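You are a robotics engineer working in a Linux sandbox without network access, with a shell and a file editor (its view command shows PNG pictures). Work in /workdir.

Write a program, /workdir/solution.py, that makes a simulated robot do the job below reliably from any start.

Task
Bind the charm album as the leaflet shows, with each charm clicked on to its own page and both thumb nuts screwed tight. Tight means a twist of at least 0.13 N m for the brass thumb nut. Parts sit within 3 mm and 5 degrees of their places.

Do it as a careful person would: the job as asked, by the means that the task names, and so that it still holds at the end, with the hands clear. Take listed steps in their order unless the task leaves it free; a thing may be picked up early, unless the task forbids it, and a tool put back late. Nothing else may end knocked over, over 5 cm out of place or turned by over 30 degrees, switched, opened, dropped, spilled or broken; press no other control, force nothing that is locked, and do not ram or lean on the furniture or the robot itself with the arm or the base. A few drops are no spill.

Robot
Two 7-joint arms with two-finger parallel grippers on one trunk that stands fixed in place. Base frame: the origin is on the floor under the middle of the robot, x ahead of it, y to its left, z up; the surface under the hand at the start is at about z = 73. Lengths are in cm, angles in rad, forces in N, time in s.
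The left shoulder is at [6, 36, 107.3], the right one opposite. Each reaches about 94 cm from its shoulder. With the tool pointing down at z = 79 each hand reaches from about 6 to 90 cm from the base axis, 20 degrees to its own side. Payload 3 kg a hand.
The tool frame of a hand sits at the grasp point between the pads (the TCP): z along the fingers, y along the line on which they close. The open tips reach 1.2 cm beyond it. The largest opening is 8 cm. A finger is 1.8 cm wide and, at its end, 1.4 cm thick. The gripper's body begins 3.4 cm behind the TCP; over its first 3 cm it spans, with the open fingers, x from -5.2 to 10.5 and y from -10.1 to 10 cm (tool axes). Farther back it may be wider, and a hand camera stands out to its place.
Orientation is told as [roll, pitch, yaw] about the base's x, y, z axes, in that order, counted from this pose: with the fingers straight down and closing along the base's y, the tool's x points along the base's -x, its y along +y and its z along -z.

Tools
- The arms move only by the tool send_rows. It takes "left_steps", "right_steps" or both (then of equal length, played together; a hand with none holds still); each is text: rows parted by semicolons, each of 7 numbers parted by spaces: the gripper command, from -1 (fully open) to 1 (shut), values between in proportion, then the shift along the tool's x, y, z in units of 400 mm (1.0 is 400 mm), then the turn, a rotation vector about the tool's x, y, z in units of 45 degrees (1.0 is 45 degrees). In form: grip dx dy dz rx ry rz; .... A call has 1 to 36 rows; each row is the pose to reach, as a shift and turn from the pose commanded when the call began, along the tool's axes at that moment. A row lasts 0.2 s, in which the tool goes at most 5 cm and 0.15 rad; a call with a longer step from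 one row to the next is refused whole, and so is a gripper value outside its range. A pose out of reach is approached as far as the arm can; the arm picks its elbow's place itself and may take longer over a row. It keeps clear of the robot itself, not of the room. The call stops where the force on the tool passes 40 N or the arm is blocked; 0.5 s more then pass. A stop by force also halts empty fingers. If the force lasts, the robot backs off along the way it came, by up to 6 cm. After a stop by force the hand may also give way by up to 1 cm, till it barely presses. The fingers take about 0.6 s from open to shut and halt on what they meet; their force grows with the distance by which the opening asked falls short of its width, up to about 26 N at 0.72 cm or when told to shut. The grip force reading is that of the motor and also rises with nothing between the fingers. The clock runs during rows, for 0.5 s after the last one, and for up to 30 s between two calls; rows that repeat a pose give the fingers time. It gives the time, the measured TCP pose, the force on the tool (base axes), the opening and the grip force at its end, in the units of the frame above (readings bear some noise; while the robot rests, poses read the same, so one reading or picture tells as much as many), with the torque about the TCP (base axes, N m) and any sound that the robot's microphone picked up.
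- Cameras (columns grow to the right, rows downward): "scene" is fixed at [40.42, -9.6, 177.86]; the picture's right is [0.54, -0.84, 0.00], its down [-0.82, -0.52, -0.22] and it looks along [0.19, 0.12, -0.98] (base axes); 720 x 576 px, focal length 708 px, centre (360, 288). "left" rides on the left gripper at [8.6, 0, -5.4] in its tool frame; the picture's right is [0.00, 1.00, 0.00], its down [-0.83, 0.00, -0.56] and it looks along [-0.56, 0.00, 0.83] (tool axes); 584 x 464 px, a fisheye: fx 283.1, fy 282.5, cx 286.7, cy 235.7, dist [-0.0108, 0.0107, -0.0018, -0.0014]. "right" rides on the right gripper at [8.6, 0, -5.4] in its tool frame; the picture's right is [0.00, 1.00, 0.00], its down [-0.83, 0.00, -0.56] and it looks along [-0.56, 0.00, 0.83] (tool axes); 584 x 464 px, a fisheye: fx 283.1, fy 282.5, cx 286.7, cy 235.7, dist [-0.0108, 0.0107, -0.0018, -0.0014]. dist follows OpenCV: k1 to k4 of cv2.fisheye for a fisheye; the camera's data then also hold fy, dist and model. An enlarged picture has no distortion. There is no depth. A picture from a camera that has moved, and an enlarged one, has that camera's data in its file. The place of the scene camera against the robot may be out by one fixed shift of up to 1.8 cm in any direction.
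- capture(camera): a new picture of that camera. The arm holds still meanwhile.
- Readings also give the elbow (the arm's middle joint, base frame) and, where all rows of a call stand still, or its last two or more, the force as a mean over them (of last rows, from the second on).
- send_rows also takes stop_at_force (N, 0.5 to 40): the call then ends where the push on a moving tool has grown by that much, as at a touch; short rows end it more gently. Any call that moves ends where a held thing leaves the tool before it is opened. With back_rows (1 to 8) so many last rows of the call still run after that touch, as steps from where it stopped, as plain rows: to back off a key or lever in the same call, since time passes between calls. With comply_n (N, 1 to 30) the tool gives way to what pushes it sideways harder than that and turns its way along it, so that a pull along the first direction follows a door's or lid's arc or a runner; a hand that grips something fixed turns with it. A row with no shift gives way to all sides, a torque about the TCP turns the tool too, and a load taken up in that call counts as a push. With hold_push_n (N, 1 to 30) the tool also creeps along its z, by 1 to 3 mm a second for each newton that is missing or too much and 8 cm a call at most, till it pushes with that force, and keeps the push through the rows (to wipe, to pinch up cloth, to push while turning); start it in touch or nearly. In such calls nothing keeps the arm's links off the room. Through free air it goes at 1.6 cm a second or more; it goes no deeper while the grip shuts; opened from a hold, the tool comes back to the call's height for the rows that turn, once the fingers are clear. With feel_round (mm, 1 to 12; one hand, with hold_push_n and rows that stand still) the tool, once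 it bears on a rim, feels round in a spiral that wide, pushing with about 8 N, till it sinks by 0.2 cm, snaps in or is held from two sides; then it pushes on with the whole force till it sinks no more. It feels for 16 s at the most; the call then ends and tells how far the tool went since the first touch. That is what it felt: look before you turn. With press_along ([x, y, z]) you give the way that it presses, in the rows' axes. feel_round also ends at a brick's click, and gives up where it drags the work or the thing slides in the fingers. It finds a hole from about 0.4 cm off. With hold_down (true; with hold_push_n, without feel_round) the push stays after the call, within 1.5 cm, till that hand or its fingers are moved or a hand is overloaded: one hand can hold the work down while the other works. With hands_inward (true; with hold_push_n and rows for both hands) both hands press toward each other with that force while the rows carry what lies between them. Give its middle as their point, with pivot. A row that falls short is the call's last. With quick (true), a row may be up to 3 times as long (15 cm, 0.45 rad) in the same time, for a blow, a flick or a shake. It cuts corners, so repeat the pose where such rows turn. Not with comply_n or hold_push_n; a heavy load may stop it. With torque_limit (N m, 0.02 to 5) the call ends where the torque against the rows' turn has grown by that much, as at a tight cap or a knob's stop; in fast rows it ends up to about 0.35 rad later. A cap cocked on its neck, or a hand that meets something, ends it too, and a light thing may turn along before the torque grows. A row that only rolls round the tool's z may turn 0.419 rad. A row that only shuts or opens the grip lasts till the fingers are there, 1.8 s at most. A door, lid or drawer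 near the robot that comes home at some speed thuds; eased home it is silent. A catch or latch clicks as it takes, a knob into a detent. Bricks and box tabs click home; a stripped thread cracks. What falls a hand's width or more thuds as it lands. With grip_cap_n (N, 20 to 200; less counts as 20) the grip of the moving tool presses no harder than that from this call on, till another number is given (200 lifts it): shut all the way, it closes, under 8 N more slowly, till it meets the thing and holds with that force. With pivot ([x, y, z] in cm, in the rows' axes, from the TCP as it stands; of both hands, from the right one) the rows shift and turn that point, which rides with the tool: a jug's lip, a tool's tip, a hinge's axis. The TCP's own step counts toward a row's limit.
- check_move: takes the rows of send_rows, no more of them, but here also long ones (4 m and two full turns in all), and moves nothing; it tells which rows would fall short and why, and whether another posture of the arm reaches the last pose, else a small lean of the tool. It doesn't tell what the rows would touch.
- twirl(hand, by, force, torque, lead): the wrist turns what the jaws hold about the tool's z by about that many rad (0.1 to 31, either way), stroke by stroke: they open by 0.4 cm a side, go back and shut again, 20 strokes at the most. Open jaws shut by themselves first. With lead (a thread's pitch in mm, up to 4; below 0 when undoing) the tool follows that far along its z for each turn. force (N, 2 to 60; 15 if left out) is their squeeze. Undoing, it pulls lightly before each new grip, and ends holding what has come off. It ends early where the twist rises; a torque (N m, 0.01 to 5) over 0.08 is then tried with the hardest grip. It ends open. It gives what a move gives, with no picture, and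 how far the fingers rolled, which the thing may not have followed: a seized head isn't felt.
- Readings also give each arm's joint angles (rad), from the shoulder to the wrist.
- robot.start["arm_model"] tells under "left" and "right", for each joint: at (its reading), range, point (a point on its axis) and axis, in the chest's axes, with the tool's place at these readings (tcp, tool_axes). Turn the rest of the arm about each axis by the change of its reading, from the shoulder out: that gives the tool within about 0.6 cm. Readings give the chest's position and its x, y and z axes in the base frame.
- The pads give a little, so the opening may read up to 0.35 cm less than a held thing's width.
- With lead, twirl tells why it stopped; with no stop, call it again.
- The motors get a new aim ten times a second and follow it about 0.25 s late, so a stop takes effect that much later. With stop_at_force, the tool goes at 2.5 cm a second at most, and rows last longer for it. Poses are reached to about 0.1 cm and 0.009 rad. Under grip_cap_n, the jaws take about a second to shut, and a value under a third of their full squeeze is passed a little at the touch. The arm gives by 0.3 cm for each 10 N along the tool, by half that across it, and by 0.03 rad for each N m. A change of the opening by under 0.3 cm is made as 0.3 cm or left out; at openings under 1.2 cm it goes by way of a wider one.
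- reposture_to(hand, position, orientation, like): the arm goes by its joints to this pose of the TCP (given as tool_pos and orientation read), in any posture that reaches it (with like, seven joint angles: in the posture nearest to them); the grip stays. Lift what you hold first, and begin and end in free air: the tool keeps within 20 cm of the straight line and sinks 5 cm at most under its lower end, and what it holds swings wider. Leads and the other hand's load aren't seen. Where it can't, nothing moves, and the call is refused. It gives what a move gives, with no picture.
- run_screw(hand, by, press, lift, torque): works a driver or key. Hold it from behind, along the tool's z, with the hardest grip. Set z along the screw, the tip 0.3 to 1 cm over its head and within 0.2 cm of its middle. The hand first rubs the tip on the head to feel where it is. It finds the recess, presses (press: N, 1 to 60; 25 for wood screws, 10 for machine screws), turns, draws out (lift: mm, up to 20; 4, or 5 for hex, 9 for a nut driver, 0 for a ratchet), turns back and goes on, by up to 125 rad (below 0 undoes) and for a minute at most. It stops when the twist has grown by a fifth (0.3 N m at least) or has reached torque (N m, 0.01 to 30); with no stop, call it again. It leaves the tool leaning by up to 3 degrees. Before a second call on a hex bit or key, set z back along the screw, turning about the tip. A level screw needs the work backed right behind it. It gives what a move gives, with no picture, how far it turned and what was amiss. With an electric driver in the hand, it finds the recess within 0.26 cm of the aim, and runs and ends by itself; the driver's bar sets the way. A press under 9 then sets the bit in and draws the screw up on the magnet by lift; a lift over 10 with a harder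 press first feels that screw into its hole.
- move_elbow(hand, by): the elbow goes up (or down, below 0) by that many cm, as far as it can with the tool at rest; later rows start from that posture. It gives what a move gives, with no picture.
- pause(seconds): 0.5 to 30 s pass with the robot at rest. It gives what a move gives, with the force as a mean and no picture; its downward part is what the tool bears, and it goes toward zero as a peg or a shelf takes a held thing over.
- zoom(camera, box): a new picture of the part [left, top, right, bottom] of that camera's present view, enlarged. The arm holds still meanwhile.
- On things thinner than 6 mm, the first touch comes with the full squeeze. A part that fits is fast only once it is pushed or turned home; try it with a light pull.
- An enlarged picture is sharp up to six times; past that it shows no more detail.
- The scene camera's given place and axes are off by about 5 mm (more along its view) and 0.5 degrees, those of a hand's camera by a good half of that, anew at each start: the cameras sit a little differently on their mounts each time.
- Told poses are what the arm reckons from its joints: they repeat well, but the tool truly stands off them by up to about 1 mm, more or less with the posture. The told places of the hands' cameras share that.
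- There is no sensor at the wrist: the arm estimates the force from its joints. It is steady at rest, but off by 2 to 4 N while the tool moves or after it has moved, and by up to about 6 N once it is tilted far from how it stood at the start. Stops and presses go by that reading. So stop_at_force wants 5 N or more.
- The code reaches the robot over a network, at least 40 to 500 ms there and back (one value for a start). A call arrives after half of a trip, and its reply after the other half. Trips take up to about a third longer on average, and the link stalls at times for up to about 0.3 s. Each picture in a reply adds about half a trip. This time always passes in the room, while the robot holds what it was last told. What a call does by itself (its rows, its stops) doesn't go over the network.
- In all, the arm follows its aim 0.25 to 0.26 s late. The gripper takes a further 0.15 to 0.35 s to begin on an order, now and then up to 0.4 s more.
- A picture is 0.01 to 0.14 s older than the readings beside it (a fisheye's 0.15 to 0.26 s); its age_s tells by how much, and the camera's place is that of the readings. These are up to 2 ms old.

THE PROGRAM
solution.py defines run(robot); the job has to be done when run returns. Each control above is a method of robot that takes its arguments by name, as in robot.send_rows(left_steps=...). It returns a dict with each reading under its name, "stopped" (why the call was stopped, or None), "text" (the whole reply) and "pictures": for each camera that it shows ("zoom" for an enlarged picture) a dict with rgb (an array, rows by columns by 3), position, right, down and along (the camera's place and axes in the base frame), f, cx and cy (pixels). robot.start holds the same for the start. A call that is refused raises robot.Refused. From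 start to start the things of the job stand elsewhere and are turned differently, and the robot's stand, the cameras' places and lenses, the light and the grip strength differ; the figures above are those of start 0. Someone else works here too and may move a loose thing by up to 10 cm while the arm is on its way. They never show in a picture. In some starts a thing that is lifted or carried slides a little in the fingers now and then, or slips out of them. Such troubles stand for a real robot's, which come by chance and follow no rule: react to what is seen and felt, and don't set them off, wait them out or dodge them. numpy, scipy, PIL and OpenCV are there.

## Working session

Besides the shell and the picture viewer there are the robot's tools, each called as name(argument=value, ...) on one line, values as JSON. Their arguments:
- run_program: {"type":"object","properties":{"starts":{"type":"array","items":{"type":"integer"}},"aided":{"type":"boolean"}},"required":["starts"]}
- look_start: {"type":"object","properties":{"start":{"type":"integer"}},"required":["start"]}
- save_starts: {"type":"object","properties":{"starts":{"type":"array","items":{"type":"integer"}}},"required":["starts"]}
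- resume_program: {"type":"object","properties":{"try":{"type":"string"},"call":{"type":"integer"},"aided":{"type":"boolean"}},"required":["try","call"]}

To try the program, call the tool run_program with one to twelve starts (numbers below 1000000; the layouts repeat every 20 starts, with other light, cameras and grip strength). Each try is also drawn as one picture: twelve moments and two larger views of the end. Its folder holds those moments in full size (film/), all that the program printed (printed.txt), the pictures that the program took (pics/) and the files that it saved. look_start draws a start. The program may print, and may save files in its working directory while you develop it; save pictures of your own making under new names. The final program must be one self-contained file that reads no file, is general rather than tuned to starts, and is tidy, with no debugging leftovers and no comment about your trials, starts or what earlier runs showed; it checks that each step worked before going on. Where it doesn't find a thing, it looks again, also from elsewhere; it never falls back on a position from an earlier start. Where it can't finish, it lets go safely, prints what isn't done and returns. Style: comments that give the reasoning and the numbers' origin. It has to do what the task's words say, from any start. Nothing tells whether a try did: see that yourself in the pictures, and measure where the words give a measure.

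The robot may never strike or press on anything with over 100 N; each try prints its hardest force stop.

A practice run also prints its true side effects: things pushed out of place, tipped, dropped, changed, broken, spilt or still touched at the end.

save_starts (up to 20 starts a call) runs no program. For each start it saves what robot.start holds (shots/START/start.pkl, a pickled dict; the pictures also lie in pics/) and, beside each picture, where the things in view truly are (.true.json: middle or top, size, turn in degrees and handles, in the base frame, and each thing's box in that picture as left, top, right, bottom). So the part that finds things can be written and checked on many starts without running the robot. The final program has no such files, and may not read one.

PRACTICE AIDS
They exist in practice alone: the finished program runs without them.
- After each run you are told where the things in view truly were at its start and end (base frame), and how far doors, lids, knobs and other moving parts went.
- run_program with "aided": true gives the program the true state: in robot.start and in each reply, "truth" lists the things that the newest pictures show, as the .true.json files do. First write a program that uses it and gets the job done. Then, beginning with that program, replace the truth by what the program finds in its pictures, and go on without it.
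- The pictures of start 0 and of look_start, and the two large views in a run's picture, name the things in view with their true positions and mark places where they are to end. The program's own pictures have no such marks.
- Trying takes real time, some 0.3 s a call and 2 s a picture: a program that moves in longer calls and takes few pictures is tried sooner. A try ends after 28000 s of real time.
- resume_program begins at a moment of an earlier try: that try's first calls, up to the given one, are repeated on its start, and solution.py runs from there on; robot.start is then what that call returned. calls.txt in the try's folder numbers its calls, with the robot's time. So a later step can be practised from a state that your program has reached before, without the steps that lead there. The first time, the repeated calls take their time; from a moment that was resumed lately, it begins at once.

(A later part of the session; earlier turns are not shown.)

```bash
cd /workdir && cat src/s5_*.py
```

```text
# --------------------------------------------------------------------------- choosing grasps

# tool: the pose at which the jaws shut; width: the part between them; spare: the room on each side before;
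# load: the part's pose in the tool's frame once the jaws have squared it up.
Grasp = namedtuple("Grasp", "cost hand tool width spare load")
LEANS = (0, 10, -10, 20, -20, 30, -30, 40, -40)
# Places (x, z) on the pad at which the middle of a part's wall may lie. The pad spans 1.8 by 1.7 cm.
BITES = grid(span(0.6, 0.2), [0], np.arange(0.35, 1.11, 0.05))
# Opening of each jaw on letting go.
RELEASE = 0.3


def is_flat(frame):
    return tilt(frame) < 4


def upright(frame):
    return frame if frame[2, 2] >= 0 else frame @ turn("x", 180)


def leant(yaw, lean, roll=0):
    """The tool turned by yaw, its closing line sloped by roll, and leant about that line."""
    return turn("z", yaw) @ DOWN @ turn("x", roll) @ turn("y", lean)


def strain(hand, tool):
    """The cost of a pose near the end of the arm's reach or the wrist's range, where it is least exact."""
    return max(0.0, hand.stretch(tool) - 66) / 2 + (hand.wrist(tool)[1] / 130) ** 4


def best_bite(part, terrain, turned, pinch):
    """Sets the turned tool on a pinch (a frame whose x runs through both walls) as deep as there is room."""
    shape, rotation, middle = part.shape, turned[:3, :3], pinch[:3, 3]
    half = (apply(inv(pinch), part.solid())[:, 0]).max()
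    width = 2 * np.abs((part.solid() - middle) @ rotation[:, 1]).max()
    walls = BITES + np.array([[1], [-1]])[:, None] * (half * pinch[:3, 0] @ rotation) * (1, 0, 1)
    fits = ((np.abs(walls[..., 0]) < 0.65) & (np.abs(walls[..., 2] - 0.35) < 0.76)).all(0)
    costs = 4 * norm(walls - (0, 0, 0.35), axis=2).max(0) + 2 * np.abs(BITES[:, 0])
    places = middle - BITES @ rotation.T
    usual = middle - 0.8 * rotation[:, 2]
    fits &= places[:, 2] > usual[2] + terrain.body_lift(pose(usual, rotation))
    if is_flat(part.frame):
        # On the album the tips have to stay over what the part is put on; beside a page there is room.
        lowest = places[:, 2] + (finger_skin(width) @ rotation[2]).min()
        under = {PAGE: -0.55 - 3 * abs(rotation[2, 1]), STRIP: 0.08, NUT: 0.24}.get(shape, 0.14)
        fits &= lowest > middle[2] - shape.thick / 2 + under
    options = []
    for spare, price in ((0.7, 0.0), (0.4, 1.0), (0.2, 3.0)):
        sunk = terrain.sunk(places[fits][:, None] + finger_skin(width, spare) @ rotation.T, terrain.tight)
        options += [(cost + price, place, spare) for cost, place, depth in zip(costs[fits], places[fits], sunk)
                    if depth < (-0.03 if shape is PAGE else -0.08)]
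        if options:
            break
    if not options:
        return None
    cost, place, spare = min(options, key=lambda option: option[0])
    tool = pose(place, rotation)
    held = inv(tool) @ pinch
    # The jaws square a part up unless it lies so askew that they meet it beyond its diagonal.
    askew = np.cross(held[:3, 0], (0, np.sign(held[1, 0]), 0))
    if norm(askew) < shape.thick / (2 * half):
        held = twist(np.r_[held[:3, 3], askew]) @ pose(rotation=held[:3, :3])
    return Grasp(cost, None, tool, width, spare, held @ inv(pinch) @ part.frame)


def grasps(part, hands, terrain):
    """The ways to take a part that touch nothing else, cheapest first."""
    found = []
    for angle, offset, firm in part.shape.pinches:
        pinch = part.frame @ turn("z", angle) @ pose((0, offset, 0))
        slope = np.degrees(np.arcsin(pinch[2, 0]))
        # The hand is 20 cm wide and stands 4.6 cm over its tips, so it can follow a slope up to 18 degrees.
        follow = np.clip(slope, -18, 18)
        if abs(slope - follow) > 18 * (part.shape is STRIP and not firm):
            continue
        price = abs(slope) / 5 + (0 if firm else 3 + abs(offset) / 2)
        # Rolled a little, a hand that takes a page gains room from the leaflet.
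        rolls = (0, 5, -5) if part.shape is PAGE and firm else [0]
        for side, lean, roll in grid((1, -1), LEANS[:-2] if part.shape is PAGE else LEANS, rolls):
            turned = leant(heading(pinch) + 90 * side, lean, follow * side + roll)
            near = pose(pinch[:3, 3]) @ turned @ pose((0, 0, -0.8))
            able = [hand for hand in hands if hand.reaches(near)]
            grasp = able and terrain.body_lift(near) < 0.6 and best_bite(part, terrain, turned, pinch)
            # A page that rises toward the hand's camera would blind it.
            blind = grasp and grasp.load[0, 3] > 2 and grasp.load[2, 3] < -0.5
            if grasp and not blind and terrain.lift(grasp.tool, grasp.width, grasp.spare) < 0:
                again = sum(np.less(apart(grasp.tool, tool), (1.5, 25)).all() for tool in part.failed)
                cost = grasp.cost + price + (lean / 20) ** 2 + abs(roll) + 4 * again
                found += [grasp._replace(cost=cost + strain(hand, grasp.tool), hand=hand) for hand in able]
    return sorted(found, key=lambda grasp: grasp.cost)


def entry(part):
    """How high over its seat a part is when it first meets the posts or the pin."""
    return PIN_HEIGHT if part.page else POST_HEIGHT - part.seat[2, 3] + part.shape.thick / 2


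def placing(part, hand, load, width, seat, terrain):
    """The best way to bring a held part to its seat, or None.

    Gives the cost, the tool's pose with the part on the seat, and how far over that the hand has to let
    go because its body would meet the posts. Once past their ledge, a strip or a page slides down by
    itself; a charm or a nut has to be brought all the way.
    """
    shape = part.shape
    most = np.clip(entry(part) - LEDGE - 0.4, 0.65, 2.2) if len(shape.holes) > 1 else 0.0
    if shape is NUT and (tilt(load) > 3 or norm(load[:2, 3]) > 0.2):
        return None
    if shape is PAGE and abs(apply(inv(load), (0, 0, 0.4))[0] - SPINE_X) > 1.2:
        return None
    # Seen edge on by the hand's camera, under 14 degrees at its 10 cm, a part can't be measured.
    if abs((inv(load) @ hand.mount)[2, 3]) < 2.5:
        return None
    options = []
    for spin in np.arange(0, 360, shape.period or 15):
        tool = seat @ turn("z", spin) @ inv(load if load[2, 2] < 0 or shape.sided else load @ turn("x", 180))
        if tool[2, 2] > -0.7 or abs(tool[2, 1]) > 0.15 or not hand.reaches(tool):
            continue
        short = max(0.0, terrain.lift(tool, width, RELEASE))
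        if short <= most:
            turning = apart(hand.tool, tool)[1] / 60 if hand.part else 0.0
            options.append((strain(hand, tool) + short + terrain.crowding(tool) + turning, tool, short))
    return min(options, key=lambda option: option[0], default=None)


def levelling(load):
    """The best lean at which to let a held part go over the board, and its tilt then.

    Beyond 24 degrees one way the hand's camera would meet the board, beyond 40 the other way its back.
    """
    options = [(lean, tilt(leant(0, lean) @ load)) for lean in range(-24, 41, 2)]
    return min(options, key=lambda option: option[1] + option[0] ** 2 / 200)


def direct_plans(part, seat, terrain, options):
    """Those of the grasps from which the part can go straight to its seat, with the cost of that added."""
    best = np.inf
    for grasp in options:
        if grasp.cost > best:
            break
        way = placing(part, grasp.hand, grasp.load, grasp.width, seat, terrain)
        if way:
            best = min(best, grasp.cost + way[0])
            yield grasp._replace(cost=grasp.cost + way[0])


def plans(part, hands, seat, terrain):
    """Grasps for a part, best first.

    One after which it has to be laid down and taken anew costs 8 more, and 12 on top if it then shows its back.
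    """
    options = grasps(part, hands, terrain)
    found = list(direct_plans(part, seat, terrain, options[:60]))
    for grasp in options[:40]:
        if found and grasp.cost + 8 > min(other.cost for other in found):
            break
        # From 35 degrees even a nut, the tallest part, still falls on to its face.
        left = levelling(grasp.load)[1]
        if left < 35:
            more = 20 * (part.shape is PAGE) + 12 * (part.shape.sided and grasp.load[2, 2] > 0)
            found.append(grasp._replace(cost=grasp.cost + 8 + left / 10 + more))
    return sorted(found, key=lambda grasp: grasp.cost)


def way_out(part, grasp, bench):
    """The sideways shift that a part needs before it can rise, as when it lies under a page's corner."""
    terrain = bench.terrain(without=[part])
    roofs = Terrain(bench.board, [page.solid() for page in bench.loose() if page.shape is PAGE and page is not part])
    top = at_height(part.solid()[:, :2], part.solid()[:, 2].max())
    for shift in at_height(np.vstack([(0, 0)] + [polar(far, np.arange(0, 360, 30)) for far in (0.4, 0.8, 1.3, 2)])):
        if roofs.sunk(top + shift, roofs.tight) < 0 and terrain.lift(pose(shift) @ grasp.tool, grasp.width) < 0:
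            return shift
    return np.zeros(3)


def resting_places(part, hand, bench):
    """Where the hand can lay its part on the board with room for the fingers all round, nearest first.

    Each is the tool's pose on letting go, and the part's pose once it has fallen flat.
    """
    terrain, shape = bench.terrain(), part.shape
    places = apply(bench.board, grid(span(36, 2), np.arange(-14, 8, 1.5), [BOARD_Z]))
    room = grid(*[np.linspace(-half, half, int(4 * half)) for half in shape.box()[:2] + 2.2], [0.1 - shape.thick / 2])
    # In front of the album a part stays easy to get at, even if someone moves it.
    front, lean = apply(bench.board, (0, -10, 0)), levelling(hand.load)[0]
    options = []
    for yaw in range(0, 360, 30):
        held = leant(yaw, lean) @ hand.load
        fallen = turn("z", heading(held)) @ turn("x", 180 * (held[2, 2] < 0))
        # The part's lowest corner comes to 0.1 cm over the board.
        height = 0.1 - (shape.solid @ held[2, :3]).min()
        around = places[:, None] + UP * shape.thick / 2 + apply(upright(fallen), room)
        for place in places[terrain.sunk(around, terrain.tight) < 0]:
            tool = pose(place + UP * height - held[:3, 3]) @ leant(yaw, lean)
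            cost = norm(place - hand.tool[:3, 3]) / 20 + norm(place - front) / 10 + strain(hand, tool)
            options.append((cost + apart(tool, hand.tool)[1] / 90, tool, pose(place + UP * shape.thick / 2) @ fallen))
    for _, tool, frame in sorted(options, key=lambda option: option[0]):
        lift = terrain.lift(tool, hand.width, RELEASE) + 0.1
        if lift < 0.9 and hand.reaches(tool) and bench.bears(shape, frame):
            yield raised(tool, max(0.0, lift)), frame


def lanes(part, hands, bench, terrain):
    """Straight ways along which a part can slide: the direction, the length, the end and a cost for each."""
    solid, middle = part.solid(), part.frame[:3, 3]
    low = max(solid[:, 2].min(), bench.board[2, 3] + TABLE_Z)
    # It can slide over what it rests on now, as the board's edge, and down from there; never up.
    outline = at_height(solid[:, :2], max(low, *map(bench.floor, solid)) + 0.2)
    ring = at_height(polar(part.shape.radius + 2, np.arange(0, 360, 15)))

    def barred(points):
        cells = terrain.cells(points)
        return np.mean(terrain.heights[cells[:, 0], cells[:, 1]] > points[:, 2])

    for angle, far in grid(np.arange(0, 360, 22.5), (2, 3.5, 5.5, 8.5)):
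        way = at_height(polar(1, [angle]))[0]
        end = np.r_[(middle + far * way)[:2], bench.floor(middle + far * way) + 0.2]
        # The table may end 6 cm from the board.
        inside = apply(inv(bench.board), end)[:2]
        if (end[2] > low + 0.6 or (inside < BOARD_LOW - 3.5).any() or (inside > BOARD_HIGH + 3.5).any()
                or barred(at_height(solid[:, :2] + far * way[:2], end[2]))
                or any(barred(outline + gone * way) > barred(outline) for gone in np.arange(0.5, far, 0.5))):
            continue
        lying = copy(part)
        lying.frame = levelled(pose(far * way) @ part.frame, bench.floor(end) + part.shape.thick / 2)
        yield way, far, end, far / 4 + 8 * barred(end + ring) + 6 * (not grasps(lying, hands, terrain))


def stroke(part, hand, terrain, turned, way, far):
    """The turned tool's poses before and after it has pushed a part that far, and a cost; or None."""
    solid, middle = part.solid() - part.frame[:3, 3], part.frame[:3, 3]
    axes = np.array([way, np.cross(UP, way), UP])
    # Of the shut fingers' end, 1.8 by 2.8 cm, what counts is the lowest half centimetre.
    fingers = finger_skin(SHUT) @ turned[:3, :3].T @ axes.T
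    tips = fingers[fingers[:, 2] < fingers[:, 2].min() + 0.5]
    front = tips[tips[:, 0] > tips[:, 0].max() - 0.2]
    along, aside, heights = (solid @ axes.T).T
    before = np.abs(aside) < max(0.5, np.ptp(front[:, 1]) / 2)
    offset = along.min() - 0.5 - front[:, 0].max(), -front[:, 1].mean(), heights.min() - tips[:, 2].min()
    start, lane = pose(middle + offset @ axes) @ turned, along[before].min() - along.min() + 0.5 + far
    if not (hand.reaches(start, 0.7) and hand.reaches(pose(lane * way) @ start, 0.7)) or terrain.body_lift(start) > 2:
        return None
    lift = 0.15 + max(terrain.lift(pose(gone * way) @ start, SHUT) for gone in np.linspace(0, lane, 3 + int(lane)))
    lift = max(lift, np.ptp(heights) - 0.7)
    bite = heights[before & (along < 0.3)].max() - (offset[2] + lift + front[:, 2].min())
    if bite < 0.25:
        return None
    # Pushed squarely on a wall a part goes straight; one that stands falls, where across it would roll.
    askew = along[before].min() - along.min() + abs(np.cross(way, part.frame[:3, 2])[2])
    # A charm that stands should fall on its back.
    onto_face = part.shape.sided * max(0.0, way @ part.frame[:3, 2])
    cost = 3 * askew + 8 * onto_face - np.ptp(front[:, 1]) / 2 - 2 * bite + strain(hand, start)
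    return cost, raised(start, lift), pose(lane * way) @ raised(start, lift)


def shoves(part, hands, bench):
    """Ways to push a part with the shut fingertips till it lies flat and free, best first.

    Each is the hand, the tool's poses at the start and the end, and the place that the part is pushed to.
    The hand leans only where it has to, as between the album and the leaflet or at the end of its reach.
    """
    terrain, options = bench.terrain(without=[part]), []
    free = list(lanes(part, hands, bench, terrain))
    for stances in (grid([0], [0]), grid(span(30, 7.5), span(16, 8))):
        for (way, far, end, cost), hand in product(free, hands):
            for (lean, roll), yaw in product(stances, range(0, 360, 90)):
                turned = leant(np.degrees(np.arctan2(way[1], way[0])) + yaw, lean, roll)
                push = stroke(part, hand, terrain, turned, way, far)
                if push:
                    options.append((cost + push[0] + tilt(turned) / 10, hand, *push[1:], end))
        if options:
            break
    return [option[1:] for option in sorted(options, key=lambda option: option[0])]
```

```bash
cd /workdir && cat src/s6_*.py src/s7_*.py
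```

```text
# --------------------------------------------------------------------------- finding things

def outline(corners, frame):
    ends = apply(frame, at_height(corners))
    return list(zip(ends, np.roll(ends, -1, 0)))


# The board's rim with the back cover and the pages on their rails; a page that is gone does little harm.
BOARD_EDGES = Lines(outline(block(BOARD_LOW, BOARD_HIGH)[[0, 1, 3, 2]], pose(UP * BOARD_Z))
                    + outline(PAGE.corners, np.eye(4))
                    + [edge for rails in RAILS.values() for edge in outline(PAGE.corners, raised(rails, 0.15))], 1.0)
# The leaflet's foot and sides, and the printed lines between its panels.
LEAFLET_EDGES = Lines(apply(turn("x", LEAFLET_SLOPE), np.array(
    [((-21.2, y, 0), (21.2, y, 0)) for y in (0, 0.7, 9.4)]
    + [((x, 0, 0), (x, 18, 0)) for x in (-21.2, -20.2, -12.1, -4.0, 8.1, 20.3, 21.2)])), 0.6)


def coloured(view, colour, greys):
    """A mask of the picture's places that have that colour."""
    tones = view.tones(greys)
    mask = np.zeros(tones[0].shape, bool)
    for ranges in COLOURS[colour]:
        mask |= np.all([(tone >= low) & (tone <= high)
                        for tone, low, high in zip(tones, ranges[::2], ranges[1::2])], 0)
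    if colour == "white":
        # The table is nearly as light, so white has to stand out from any longer patch or band through it.
        size = int(5 * view.scale(greys.mean(0))) | 1
        ground = np.max([cv2.morphologyEx(tones[2], cv2.MORPH_OPEN, line.astype(np.uint8)) for line in
                         (np.ones((1, size)), np.ones((size, 1)), np.eye(size), np.eye(size)[::-1])], 0)
        mask &= tones[2] - ground > 0.15
    return mask.astype(np.float32)


def colour_map(views, colour, places, greys, known=()):
    """Which of the places (rows x columns x 3) some view shows in that colour, apart from known solids."""
    result = np.zeros(places.shape[:2], np.float32)
    for view in views:
        mask = coloured(view, colour, greys)
        for solid in known:
            hull = cv2.convexHull(np.clip(view.project(solid), -3000, 3000).astype(np.int32))
            cv2.fillConvexPoly(mask, hull, 0)
            cv2.polylines(mask, [hull], True, 0, 1 + int(0.5 * view.scale(solid.mean(0))))
        spots = view.project(places)
        seen = cv2.remap(mask, spots.astype(np.float32), None, cv2.INTER_LINEAR, borderValue=0)
        result = np.maximum(result, seen)
    return result


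def sheet(xs, ys, z):
    return grid(xs, ys, [z]).reshape(len(xs), len(ys), 3)


def find_board(views, table):
    """The board's pose to a centimetre or so, from the pattern of its four bright pages; or None."""
    cell = 0.5
    places = sheet(np.arange(15, 115, cell), np.arange(-75, 75, cell), table - TABLE_Z + RAILS_Z + PAGE.thick)
    greys = places[::8, ::8].reshape(-1, 3)
    maps = {colour: cv2.blur(colour_map(views, colour, places, greys), (25, 12))
            for colour in ("blue", "yellow", "green", "pink")}
    best = (0.0, None)
    for yaw in span(30, 1) - 90:
        total = sum(np.roll(maps[colour], -np.rint(apply(turn("z", yaw), RAILS[colour][:3, 3])[:2] / cell).astype(int),
                            (0, 1)) for colour in maps)
        at = np.unravel_index(total.argmax(), total.shape)
        if total[at] > best[0]:
            best = total[at], pose((*(places[at][:2] - (cell / 2, 0)), table - TABLE_Z)) @ turn("z", yaw)
    # A whole page counts about 0.8, so this asks for more than two of them.
    return best[1] if best[0] > 1.8 else None


def fit_board(views, board):
    frames = [raised(board, z) @ turn("z", yaw) for z, yaw in grid(span(0.3, 0.3), span(2, 0.5))]
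    frame, share = locate(BOARD_EDGES, views, frames, grid(span(1.6, 0.2), span(1.6, 0.2), [0]),
                          LEVEL * (1, 1, 5, 0.01, 0.01, 1), 0.2, 2)
    return frame if share > 0.5 else None


def align(view, board):
    """Shifts an overview's camera till the board is where it should be: from there, 0.3 degrees make 0.2 cm."""
    frame, share = refine(BOARD_EDGES, [view], board, np.array([0.3, 0.3, 1e-3, 1e-4, 1e-4, 0.005]), (0.4, 0.3) + REACHES)
    if share > 0.4:
        view.camera = board @ inv(frame) @ view.camera


def fit_leaflet(views, board):
    frames = [board @ pose((x, y, LEAFLET_Z)) @ turn("z", yaw)
              for x, y, yaw in grid(span(12, 4), BOARD_HIGH[1] + np.array([2, 6]), span(10, 1))]
    frame, share = locate(LEAFLET_EDGES, views, frames, grid(span(2, 0.25), span(2, 0.25), [0]),
                          LEVEL * (1, 1, 0.1, 0.01, 0.01, 1), 0.25, 10)
    return frame if share > 0.45 else None


def facing(part, frame, views, greys):
    """A part's pose, but turned over if it is a charm and the views show that its z is on its back."""
    votes = 0.0
    for view in views if part.page else ():
        eye = apply(inv(frame), view.camera[:3, 3])
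        spots = apply(frame, at_height(polar(0.7, np.arange(0, 360, 15)), np.sign(eye[2]) * part.shape.thick / 2))
        if abs(eye[2]) > 0.15 * norm(eye) and view.shows(spots).mean() > 0.4:
            hue, saturation, _ = (sample(tone, view.project(spots[view.shows(spots)])[None]) for tone in view.tones(greys))
            # In light or shade wood has hue 61 to 64 and saturation 0.5 to 0.7; gold, the nearest, 69 and 0.7 up.
            bare = np.mean((np.abs(hue - 62) < 5.5) & (np.abs(saturation - 0.58) < 0.2)) > 0.4
            votes += eye[2] / norm(eye) * (-1 if bare else 1)
    return frame if votes >= 0 else frame @ turn("x", 180)


def fit_loose(bench, part, views, place, reach, close=False):
    """Fits a part within reach (cm) of a place: lying flat on the board or the table, or else any way up.

    Gives its pose, the share of its edge that fits, the share of its face that has its colour, and
    whether it is the flat fit.
    """
    shape = part.shape
    around = place + shape.radius * np.vstack([np.eye(3), -np.eye(3)])
    views = sorted((view for view in views if view.shows(around).mean() > 0.6),
                   key=lambda view: norm(view.camera[:2, 3] - place[:2]))[:2]
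    if not views:
        return None, 0.0, 0.0, False
    masks = [[coloured(view, colour, bench.greys()) for colour in part.colours] for view in views]

    def fill(frame, colours=None):
        face = apply(frame, shape.solid * (0.75, 0.75, 0.5))
        return np.mean([np.max([sample(mask, view.project(face)[None]) for mask in some[:colours]], 0)
                        for some, view in zip(masks, views)])

    frames = spins(shape, pose((*place[:2], bench.floor(place) + shape.thick / 2)))
    flat, flat_share = locate(shape, views, frames, grid(span(reach, 0.12), span(reach, 0.12), [0]), LEVEL, 0.12)
    borne = bench.bears(shape, flat)
    flat = levelled(flat, bench.floor(flat[:3, 3]) + shape.thick / 2)
    if not borne or flat_share < (0.8 if close else 0.7):
        step = 0.15 if close and shape is not PAGE else 0.2
        shifts = grid(span(reach, step), span(reach, step), span(1.0, 1.5 * step))
        # Seen edge on, a rim is easily taken for the board's edge, so the colour has a say too.
        frame, share = locate(shape, views, any_way_up(shape, place, 2.5 * step), shifts, LOOSE, step, 8,
                              bonus=lambda frame: 0.6 * fill(frame))
        for _ in range(2 * close):
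            frame, share = max((frame, share), refine(shape, views, frame, LOOSE, (0.3, 0.25) + REACHES),
                               key=lambda fit: fit[1])
        # A charm on edge also fits a strip's end, so what shows of it as bare wood counts against it.
        share -= 0.3 * (fill(frame) - fill(frame, 1))
        if not borne or share > flat_share + 0.05:
            return facing(part, upright(frame), views, bench.greys()), share, fill(frame), False
    return facing(part, flat, views, bench.greys()), flat_share, fill(flat), True


def fit_seated(part, seat, views):
    """Fits a part on or over its seat. Gives its pose and the share of its edge that fits.

    A strip or a page may hang on the posts, a page then with its far end down.
    """
    shape = part.shape
    frames = [seat @ turn("z", yaw) for yaw in (span(2, 1) if shape is PAGE else [0])]
    if len(shape.holes) > 1:
        holes = pose((shape.holes[0, 0], 0, 0))
        frames += [raised(seat, height) @ holes @ turn("y", droop) @ inv(holes)
                   for height in np.arange(0.2, entry(part) + 0.3, 0.2)
                   for droop in (np.arange(0, min(7 * height, 20) + 1, 1.5) if shape is PAGE else [0])]
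    return locate(shape, views, frames, grid(span(0.3, 0.1), span(0.3, 0.1), [0]),
                  np.array([0.15, 0.15, 0.15, 0.03, 0.03, 0.2]), guess=seat)


def sightings(bench, views, lost, colour, height):
    """Fits of the lost parts to the patches of one colour: (score, name, pose, whether flat) each.

    Pages and the album, whose print has the parts' colours, are left out, unless a height (in the
    board's frame) is given at which to look on top of things.
    """
    cell = 0.2
    xs = np.arange(BOARD_LOW[0] - 8, BOARD_HIGH[0] + 12, cell)
    ys = np.arange(BOARD_LOW[1] - 6, BOARD_HIGH[1] + 10, cell)
    places = apply(bench.board, sheet(xs, ys, BOARD_Z + 0.4 if height is None else height))
    known = [part.solid() for part in bench.parts if part.frame is not None
             and (height is None or colour in part.colours and not part.bound)]
    known += [np.vstack(bench.leaflet_solids()[::20])] + (bench.fixtures() if height is None else [])
    seen = colour_map(views, colour, places, bench.greys(), known)
    kinds = {part.name: part for part in lost}.values()
    radius = max(part.shape.radius for part in kinds)
    fits = []
    for _ in range(len(lost) + 3):
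        cover = cv2.blur(seen, (25, 25) if radius == PAGE.radius else (7, 7))
        at = np.unravel_index(cover.argmax(), cover.shape)
        if cover[at] < 0.25 or sum(fit[0] > 1.1 for fit in fits) >= len(lost):
            break
        # The middle of the patch round that peak is the first guess of the part's middle.
        away = norm(places - places[at], axis=2)
        place = np.average(places.reshape(-1, 3), 0, (seen * (away < 1.3 * radius)).ravel())
        frame, share, fill, flat, part = max(((*fit_loose(bench, part, views, place, 0.8 + radius / 4), part)
                                              for part in kinds), key=lambda fit: fit[1] + 0.1 * fit[3])
        if share > 0.5 and fill > 0.3 and bench.admits(part.shape, frame):
            doubted = any(norm(frame[:3, 3] - place) < 2 for place in bench.doubted)
            fits.append((share + 0.1 * flat + 0.2 * fill - 0.4 * doubted, part.name, frame, flat))
            seen[(np.abs(apply(inv(frame), places)) < part.shape.box() + (0.8, 0.8, 2.0)).all(2)] = 0
        seen[away < 1.2] = 0
    return fits


def find_parts(bench, views, height=None):
    """Looks for the lost parts, first by colour, then by shape. Poor fits wait till all colours are tried."""
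    def lost():
        return sorted((part for part in bench.parts if part.frame is None and not part.held),
                      key=lambda part: part.last is None)

    def settle(least):
        for score, name, frame, flat in sorted(fits, key=lambda fit: -fit[0]):
            part = next((part for part in lost() if part.name == name), None)
            if part and score > least and all(apart(other.frame, frame)[0] > 1.4 for other in bench.loose()
                                              if (other.shape is PAGE) == (part.shape is PAGE)):
                part.frame, part.rough = frame, not flat
                debug("found", part.name, score, apply(inv(bench.board), frame[:3, 3]), tilt(frame), frame[2, 2], flat)

    for view in views:
        align(view, bench.board)
    fits = []
    for colour in dict.fromkeys(part.colour for part in bench.parts):
        wanted = [part for part in lost() if colour in part.colours]
        if wanted:
            fits += sightings(bench, views, wanted, colour, height)
            settle(1.0)
    settle(0.0)


# --------------------------------------------------------------------------- moving and looking

class Arms:
    """The two hands over the bench. One works at a time; the other waits at its own side."""

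    def __init__(self, robot):
        self.hands = [Hand(robot, "left"), Hand(robot, "right")]
        self.bench = Bench()

    def nearest(self, tool):
        """The hand for that pose: the one at work while it reaches, else the nearer."""
        return min(self.hands, key=lambda hand: (not hand.reaches(tool), hand.stretch(tool) - 10 * hand.is_out()))

    def clearance(self, hand, tool, terrain):
        gaps = hand.gap, hand.gap if hand.part else hand.opening
        lift = terrain.lift(tool, min(gaps), abs(gaps[1] - gaps[0]) / 2)
        if hand.part:
            lift = max(lift, terrain.sunk(apply(tool @ hand.load, hand.part.shape.solid), terrain.wide))
        return -lift

    def rise(self, hand, least=0.0, **options):
        """Goes straight up, by least cm or more, till the hand and its load are clear of everything."""
        height = max(least, 1.6 - self.clearance(hand, hand.tool, self.bench.terrain()))
        if height > 0 or options:
            hand.move(raised(hand.tool, height), step=1.5, **options)

    def travel(self, hand, goal):
        """Goes up, across and down, 1.5 cm over everything and no higher, so what slips out falls little."""
        for other in self.hands:
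            # An arm whose first joint has swung past 1.7 of its 2.9 rad goes home too, to unwind there.
            due = abs(hand.joints[0]) > 1.7 if other is hand else other.is_out() and not other.part
            if due and goal is not hand.home:
                self.travel(other, other.home)
        # Once the arm has been stopped or has fallen short, it allows for something that isn't on the map.
        terrain, headroom = self.bench.terrain(), 4.0 if hand.beyond else 1.5
        stops = [hand.tool] + hand.way([goal], 3.5, 0.135)
        fine = [hand.tool] + hand.way(stops[1:], 0.9, 0.04)
        needs = np.array([tool[2, 3] + max(0.0, headroom - self.clearance(hand, tool, terrain)) for tool in fine])
        reach = len(fine) // (len(stops) - 1) + 1
        for i, at in enumerate(np.linspace(0, len(fine) - 1, len(stops)).round().astype(int)):
            near = slice(max(0, at - reach), at + reach + 1)
            low = [need for need, tool in zip(needs[near], fine[near]) if need > tool[2, 3]]
            stops[i] = raised(stops[i], max(low + [stops[i][2, 3]]) - stops[i][2, 3])
        # The arm cuts corners, so it dwells at the top of a climb and of a descent.
        first = [stops[0]] * 2 if stops[0][2, 3] > hand.tool[2, 3] + 0.1 else []
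        last = [stops[-1], goal] if stops[-1][2, 3] > goal[2, 3] + 0.1 else []
        # A picture is a quarter second old, so the arm also rests a little at its goal.
        stopped = hand.move(*first, *stops[1:], *last, goal, goal)
        if not stopped and np.greater(apart(hand.tool, goal), (0.4, 2)).any():
            debug("short", hand.side, change(goal, hand.tool), hand.joints, hand.stretch(goal), hand.wrist(goal))
            stopped = hand.move(goal, goal)
        if goal is hand.home and not stopped:
            hand.unwind()
        hand.check_grip()
        if stopped or np.greater(apart(hand.tool, goal), (0.7, 3)).any():
            hand.beyond.append(goal)
            raise Trouble(f"the {hand.side} arm didn't get to its goal: {stopped or 'it fell short'}")

    def vantages(self, hand, points, stance):
        """Poses of the tool, turned as in stance, from which its camera sees the points; with their costs."""
        middle = (points.max(0) + points.min(0)) / 2
        for offset in grid(span(10, 2), span(10, 2), (11, 14, 18, 24)):
            tool = pose(middle + offset - stance[:3, :3] @ hand.mount[:3, 3], stance[:3, :3])
            camera = tool @ hand.mount
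            if -offset @ camera[:3, 2] > 0.67 * norm(offset) and hand.reaches(tool):
                # Some 20 degrees off the vertical a picture shows heights and still pins the place well.
                slant = np.degrees(np.arctan2(norm(offset[:2]), offset[2]))
                aside = np.degrees(np.arccos(-offset @ camera[:3, 2] / norm(offset)))
                view = View(hand.lens, camera, self.bench.screens() + hand.screens(tool))
                hidden = 1 - view.shows(points, 20).mean()
                yield 20 * hidden + abs(slant - 20) / 10 + aside / 30 + offset[2] / 4, tool

    def look(self, hand, points, margin):
        view = hand.look(points, margin)
        view.screens += self.bench.screens()
        return view

    def looks(self, hand, points, stance, count, margin=0.8, needed=True):
        """Pictures of the points from count places some way apart, the tool turned as in stance if it can be."""
        terrain = self.bench.terrain()
        views, used, options = [], [], []
        for yaw in (0, 90, -90, 180):
            options += self.vantages(hand, points, turn("z", yaw) @ stance)
            while len(views) < count:
                options.sort(key=lambda option: option[0] + norm((option[1] - hand.tool)[:3, 3]) / 20)
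                tool = next((tool for cost, tool in options if (cost < 16 or yaw == 180)
                             and all(norm(((tool - other) @ hand.mount)[:2, 3]) > 5 for other in used)
                             and self.clearance(hand, tool, terrain) > 1.5), None)
                if tool is None:
                    break
                used.append(tool)
                self.travel(hand, tool)
                views.append(self.look(hand, points, margin))
            if views:
                break
        if needed and not views:
            raise Trouble(f"the {hand.side} hand finds no place to look from")
        return views

    def overview(self, x, y, hand=None):
        """A picture some 40 cm square round that place on the board, from 38 cm up; with its hand and pose."""
        tool = tool_pose(apply(self.bench.board, (x, y - 4, 32.3)), heading(self.bench.board) + 90)
        hand = hand or self.nearest(tool)
        self.travel(hand, tool)
        # This part of the fisheye's picture lies between straight down and the fingers.
        return hand.picture([147, 0, 427, 280]), hand, hand.tool

    # ----- the first survey

    def calibrate(self, hand, page):
        """Finds the true place of a hand's camera, which is told only to about half a centimetre."""
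        shots = []
        for offset in ((0, 0, 11), (-6, 5, 11), (-6, -5, 14)):
            self.travel(hand, tool_pose(page.frame[:3, 3] + offset))
            shots.append((hand.look(page.solid(), 1.8), hand.tool))
        pads = pad_edges(hand.gap)
        sides = [View(hand.look(apply(hand.tool, (0, side * 4.6, 0.2)), 2.0).picture, hand.mount) for side in (1, -1)]
        shift, share = locate(pads, sides, [pose(p) for p in grid(*[span(1.2, 0.4)] * 3)],
                              grid(*[span(0.25, 0.05)] * 3), np.array([1, 1, 1, 0.01, 0.01, 0.01]), 0.05, 4)
        mount = inv(shift) @ hand.mount
        for view, tool in shots:
            view.camera = tool @ mount
        frames = [raised(page.frame, z) @ turn("z", yaw) for z, yaw in grid(span(0.8, 0.4), span(3, 1))]
        lying, _ = locate(PAGE, [view for view, _ in shots], frames, grid(span(1.8, 0.1), span(1.8, 0.1), [0]),
                          LEVEL * (1, 1, 5, 1, 1, 1))
        mount, lying, fit = fit_mount(mount, pads, [(view, np.eye(4)) for view in sides],
                                      levelled(lying, lying[2, 3]), shots)
        debug("calibrated", hand.side, share, fit, lying[:3, 3], untwist(inv(hand.mount) @ mount))
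        if min(share, fit) < 0.7:
            return False
        hand.mount, page.frame = mount, lying
        return True

    def set_board(self, board):
        self.bench.board = self.bench.album = board
        for page in self.bench.pages:
            page.frame = board @ RAILS[page.colour]

    def spot_board(self):
        """Finds the board roughly in both fisheyes' whole pictures, taken from well over the leaflet's top."""
        for ahead in (54, 44, 64):
            for hand in self.hands:
                hand.move(tool_pose((ahead, 24 * hand.sign, TABLE_HEIGHT + 37)), step=3.5)
            board = find_board([hand.picture() for hand in self.hands], TABLE_HEIGHT)
            if board is not None:
                return board
        raise Trouble("the board with the pages can't be found")

    def survey(self):
        """Calibrates both cameras, and finds the board, the leaflet and the loose parts."""
        bench = self.bench
        self.set_board(self.spot_board())
        shots, heights = [], []
        for hand in self.hands:
            shots += [self.overview(-x * hand.sign, -2, hand) for x in (11, 33)]
            # A black page's edges hardly show against their own shadow, so it is no good for this.
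            near = sorted((page for page in bench.pages if page.colour != "black"),
                          key=lambda page: norm(page.frame[:3, 3] - hand.shoulder))[:2]
            page = next((page for page in near * 2 if self.calibrate(hand, page)), None)
            if page is None:
                raise Trouble(f"the {hand.side} camera can't be calibrated")
            heights.append(page.frame[2, 3] - RAILS[page.colour][2, 3])
        for view, hand, tool in shots:
            view.camera = tool @ hand.mount
        views = [view for view, _, _ in shots]
        board = fit_board(views, levelled(bench.board, np.mean(heights)))
        if board is None:
            views += [self.overview(x, -6)[0] for x in (22, 0, -22)]
            board = fit_board(views, levelled(bench.board, np.mean(heights)))
        if board is None:
            raise Trouble("the board's edges can't be made out")
        self.set_board(levelled(board, np.mean(heights)))
        for view, hand, _ in shots[::2]:
            hand.cast = view.grey(bench.greys())
        bench.leaflet = fit_leaflet(views, bench.board)
        debug("board", bench.board[:3, 3], heading(bench.board), bench.leaflet is not None)
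        find_parts(bench, views)
        if any(part.frame is None for part in bench.parts):
            find_parts(bench, [self.overview(x, 2)[0] for x in (38, 20, 0, -20, -38)])

    # ----- single parts

    def inspect(self, part):
        """Takes a close look at a part that may lie askew. Says whether it is there."""
        place, stance = part.frame[:3, 3], turn("z", heading(self.bench.board) + 90) @ DOWN
        hand = self.nearest(pose(place + 8 * UP) @ stance)
        views = self.looks(hand, part.solid(), stance, 2, margin=2.2, needed=False)
        frame, share, fill, _ = fit_loose(self.bench, part, views, place, 1.8, close=True)
        debug("inspected", part.name, share, fill, tilt(frame) if share else 0, view=views, shape=part.shape, frame=frame)
        if share < 0.45 or share + fill / 2 < 0.72 or not self.bench.admits(part.shape, frame):
            self.bench.doubted.append(place)
            part.lose(place)
            return False
        part.frame, part.rough = frame, False
        return True

    def seek(self, part):
        """Looks for a lost part: round its last place, then all over; on the board, the pages and the album."""
        rounds = [[(x, y) for x in xs] for xs, y in (((-33, -11, 11, 33), -2), ((42, 22, 0, -22, -42), -7),
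                                                     ((-27, -5, 5, 27), 3))]
        if part.last is not None:
            x, y, _ = apply(inv(self.bench.board), part.last)
            rounds.insert(0, [(x + aside, np.clip(y, -7, 3)) for aside in (-7, 7)])
        for places in rounds:
            views = [self.overview(*place)[0] for place in places]
            debug("seek", part.name, view=views)
            for height in (None, RAILS_Z + 0.7, self.bench.stack() + 0.6):
                find_parts(self.bench, views, height)
                if part.frame is not None and self.inspect(part):
                    return
        raise Trouble(f"the {part.name} can't be found")

    def sight(self, hand, part):
        """Measures a part anew from where the hand is, as someone may have moved it. Says whether it could."""
        view, shape = self.look(hand, part.solid(), 1.2), part.shape
        frames = [part.frame @ turn("z", yaw) for yaw in span(4, 1 if shape is PAGE else 4)]
        doubt = LEVEL * (1, 1, 0.4, 1, 1, 1) if is_flat(part.frame) else np.repeat([0.15, 0.1], 3)
        frame, share = locate(shape, [view], frames, grid(span(0.6, 0.1), span(0.6, 0.1), [0]), doubt, guess=part.frame)
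        debug("sight", part.name, share, (frame - part.frame)[:3, 3], view=view, shape=shape, frame=frame)
        seen = share > 0.6 and view.shows(part.solid()).mean() > 0.5
        if seen:
            part.frame = frame
        return seen

    def weigh_up(self, hand):
        """Measures how the held part sits between the pads, as it may have turned or slid there."""
        shape = hand.part.shape
        view = hand.look(apply(hand.tool @ hand.load, shape.solid), 1.0)
        view.screens.pop()
        load, share = held_fit(shape, view, hand.tool, hand.load)
        debug("held", hand.part.name, share, load[:3, 3], change(hand.load, load), hand.gap, hand.reply[hand.side + "_gripper_force"], tool=hand.tool, load=hand.load, view=view, shape=shape, frame=hand.tool @ load)
        if share > 0.5:
            hand.load = inv(hand.tool) @ facing(hand.part, hand.tool @ load, [view], self.bench.greys())
        return share > 0.5

    def find_seat(self, hand, stance):
        """Measures what the held part goes on to: the back cover has play in its jig, and a page on the posts."""
        bench, page = self.bench, hand.part.page
        album = levelled(bench.album, bench.board[2, 3])
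        if page:
            shape, expected, doubt = PAGE, levelled(page.frame, (album @ page.seat)[2, 3]), LEVEL * (1, 1, 1, 4, 4, 1)
            points = apply(expected, PAGE.solid[PAGE.solid[:, 0] > -2])
        else:
            feet = [foot for foot in PAGE.holes[:2]
                    if not any(nut.bound and np.allclose(nut.seat[:2, 3], foot) for nut in bench.nuts)]
            shape, expected = Posts(feet, bench.stack()), album
            doubt = LEVEL * (1, 1, 1, 1, 1, 1 if len(feet) > 1 else 0.01)
            heights = np.linspace(max(bench.stack(), 2.5), POST_HEIGHT, 5)
            points = apply(album, np.vstack([at_height(feet, height) for height in heights]))
        views = self.looks(hand, points, stance, 2)
        spine = pose((SPINE_X, 0, 0))
        frames = [expected @ spine @ turn("z", yaw) @ inv(spine) for yaw in span(3, 1.5)]
        frame, share = locate(shape, views, frames, grid(span(0.5, 0.05), span(0.5, 0.05), span(0.15, 0.05)),
                              doubt, 0.05, guess=expected)
        debug("seat", share, change(expected @ spine, frame @ spine), view=views, shape=shape, frame=frame)
        if share < 0.45:
            raise Trouble(f"the place for the {hand.part.name} can't be made out")
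        # Two views may disagree by a millimetre, which slanting ones turn into a wrong height and place.
        # So the fit is moved half way to where each view alone puts it at the known height.
        alone = [refine(shape, [view], frame, doubt * (1, 1, 0.02, 1, 1, 1), REACHES, expected) for view in views]
        frame = frame @ twist(np.mean([untwist(inv(frame) @ one) * (fits > 0.6) for one, fits in alone], 0) / 2)
        if page:
            page.frame = levelled(frame, (frame @ hand.part.seat)[2, 3] - hand.part.seat[2, 3])
        else:
            bench.album = frame
```

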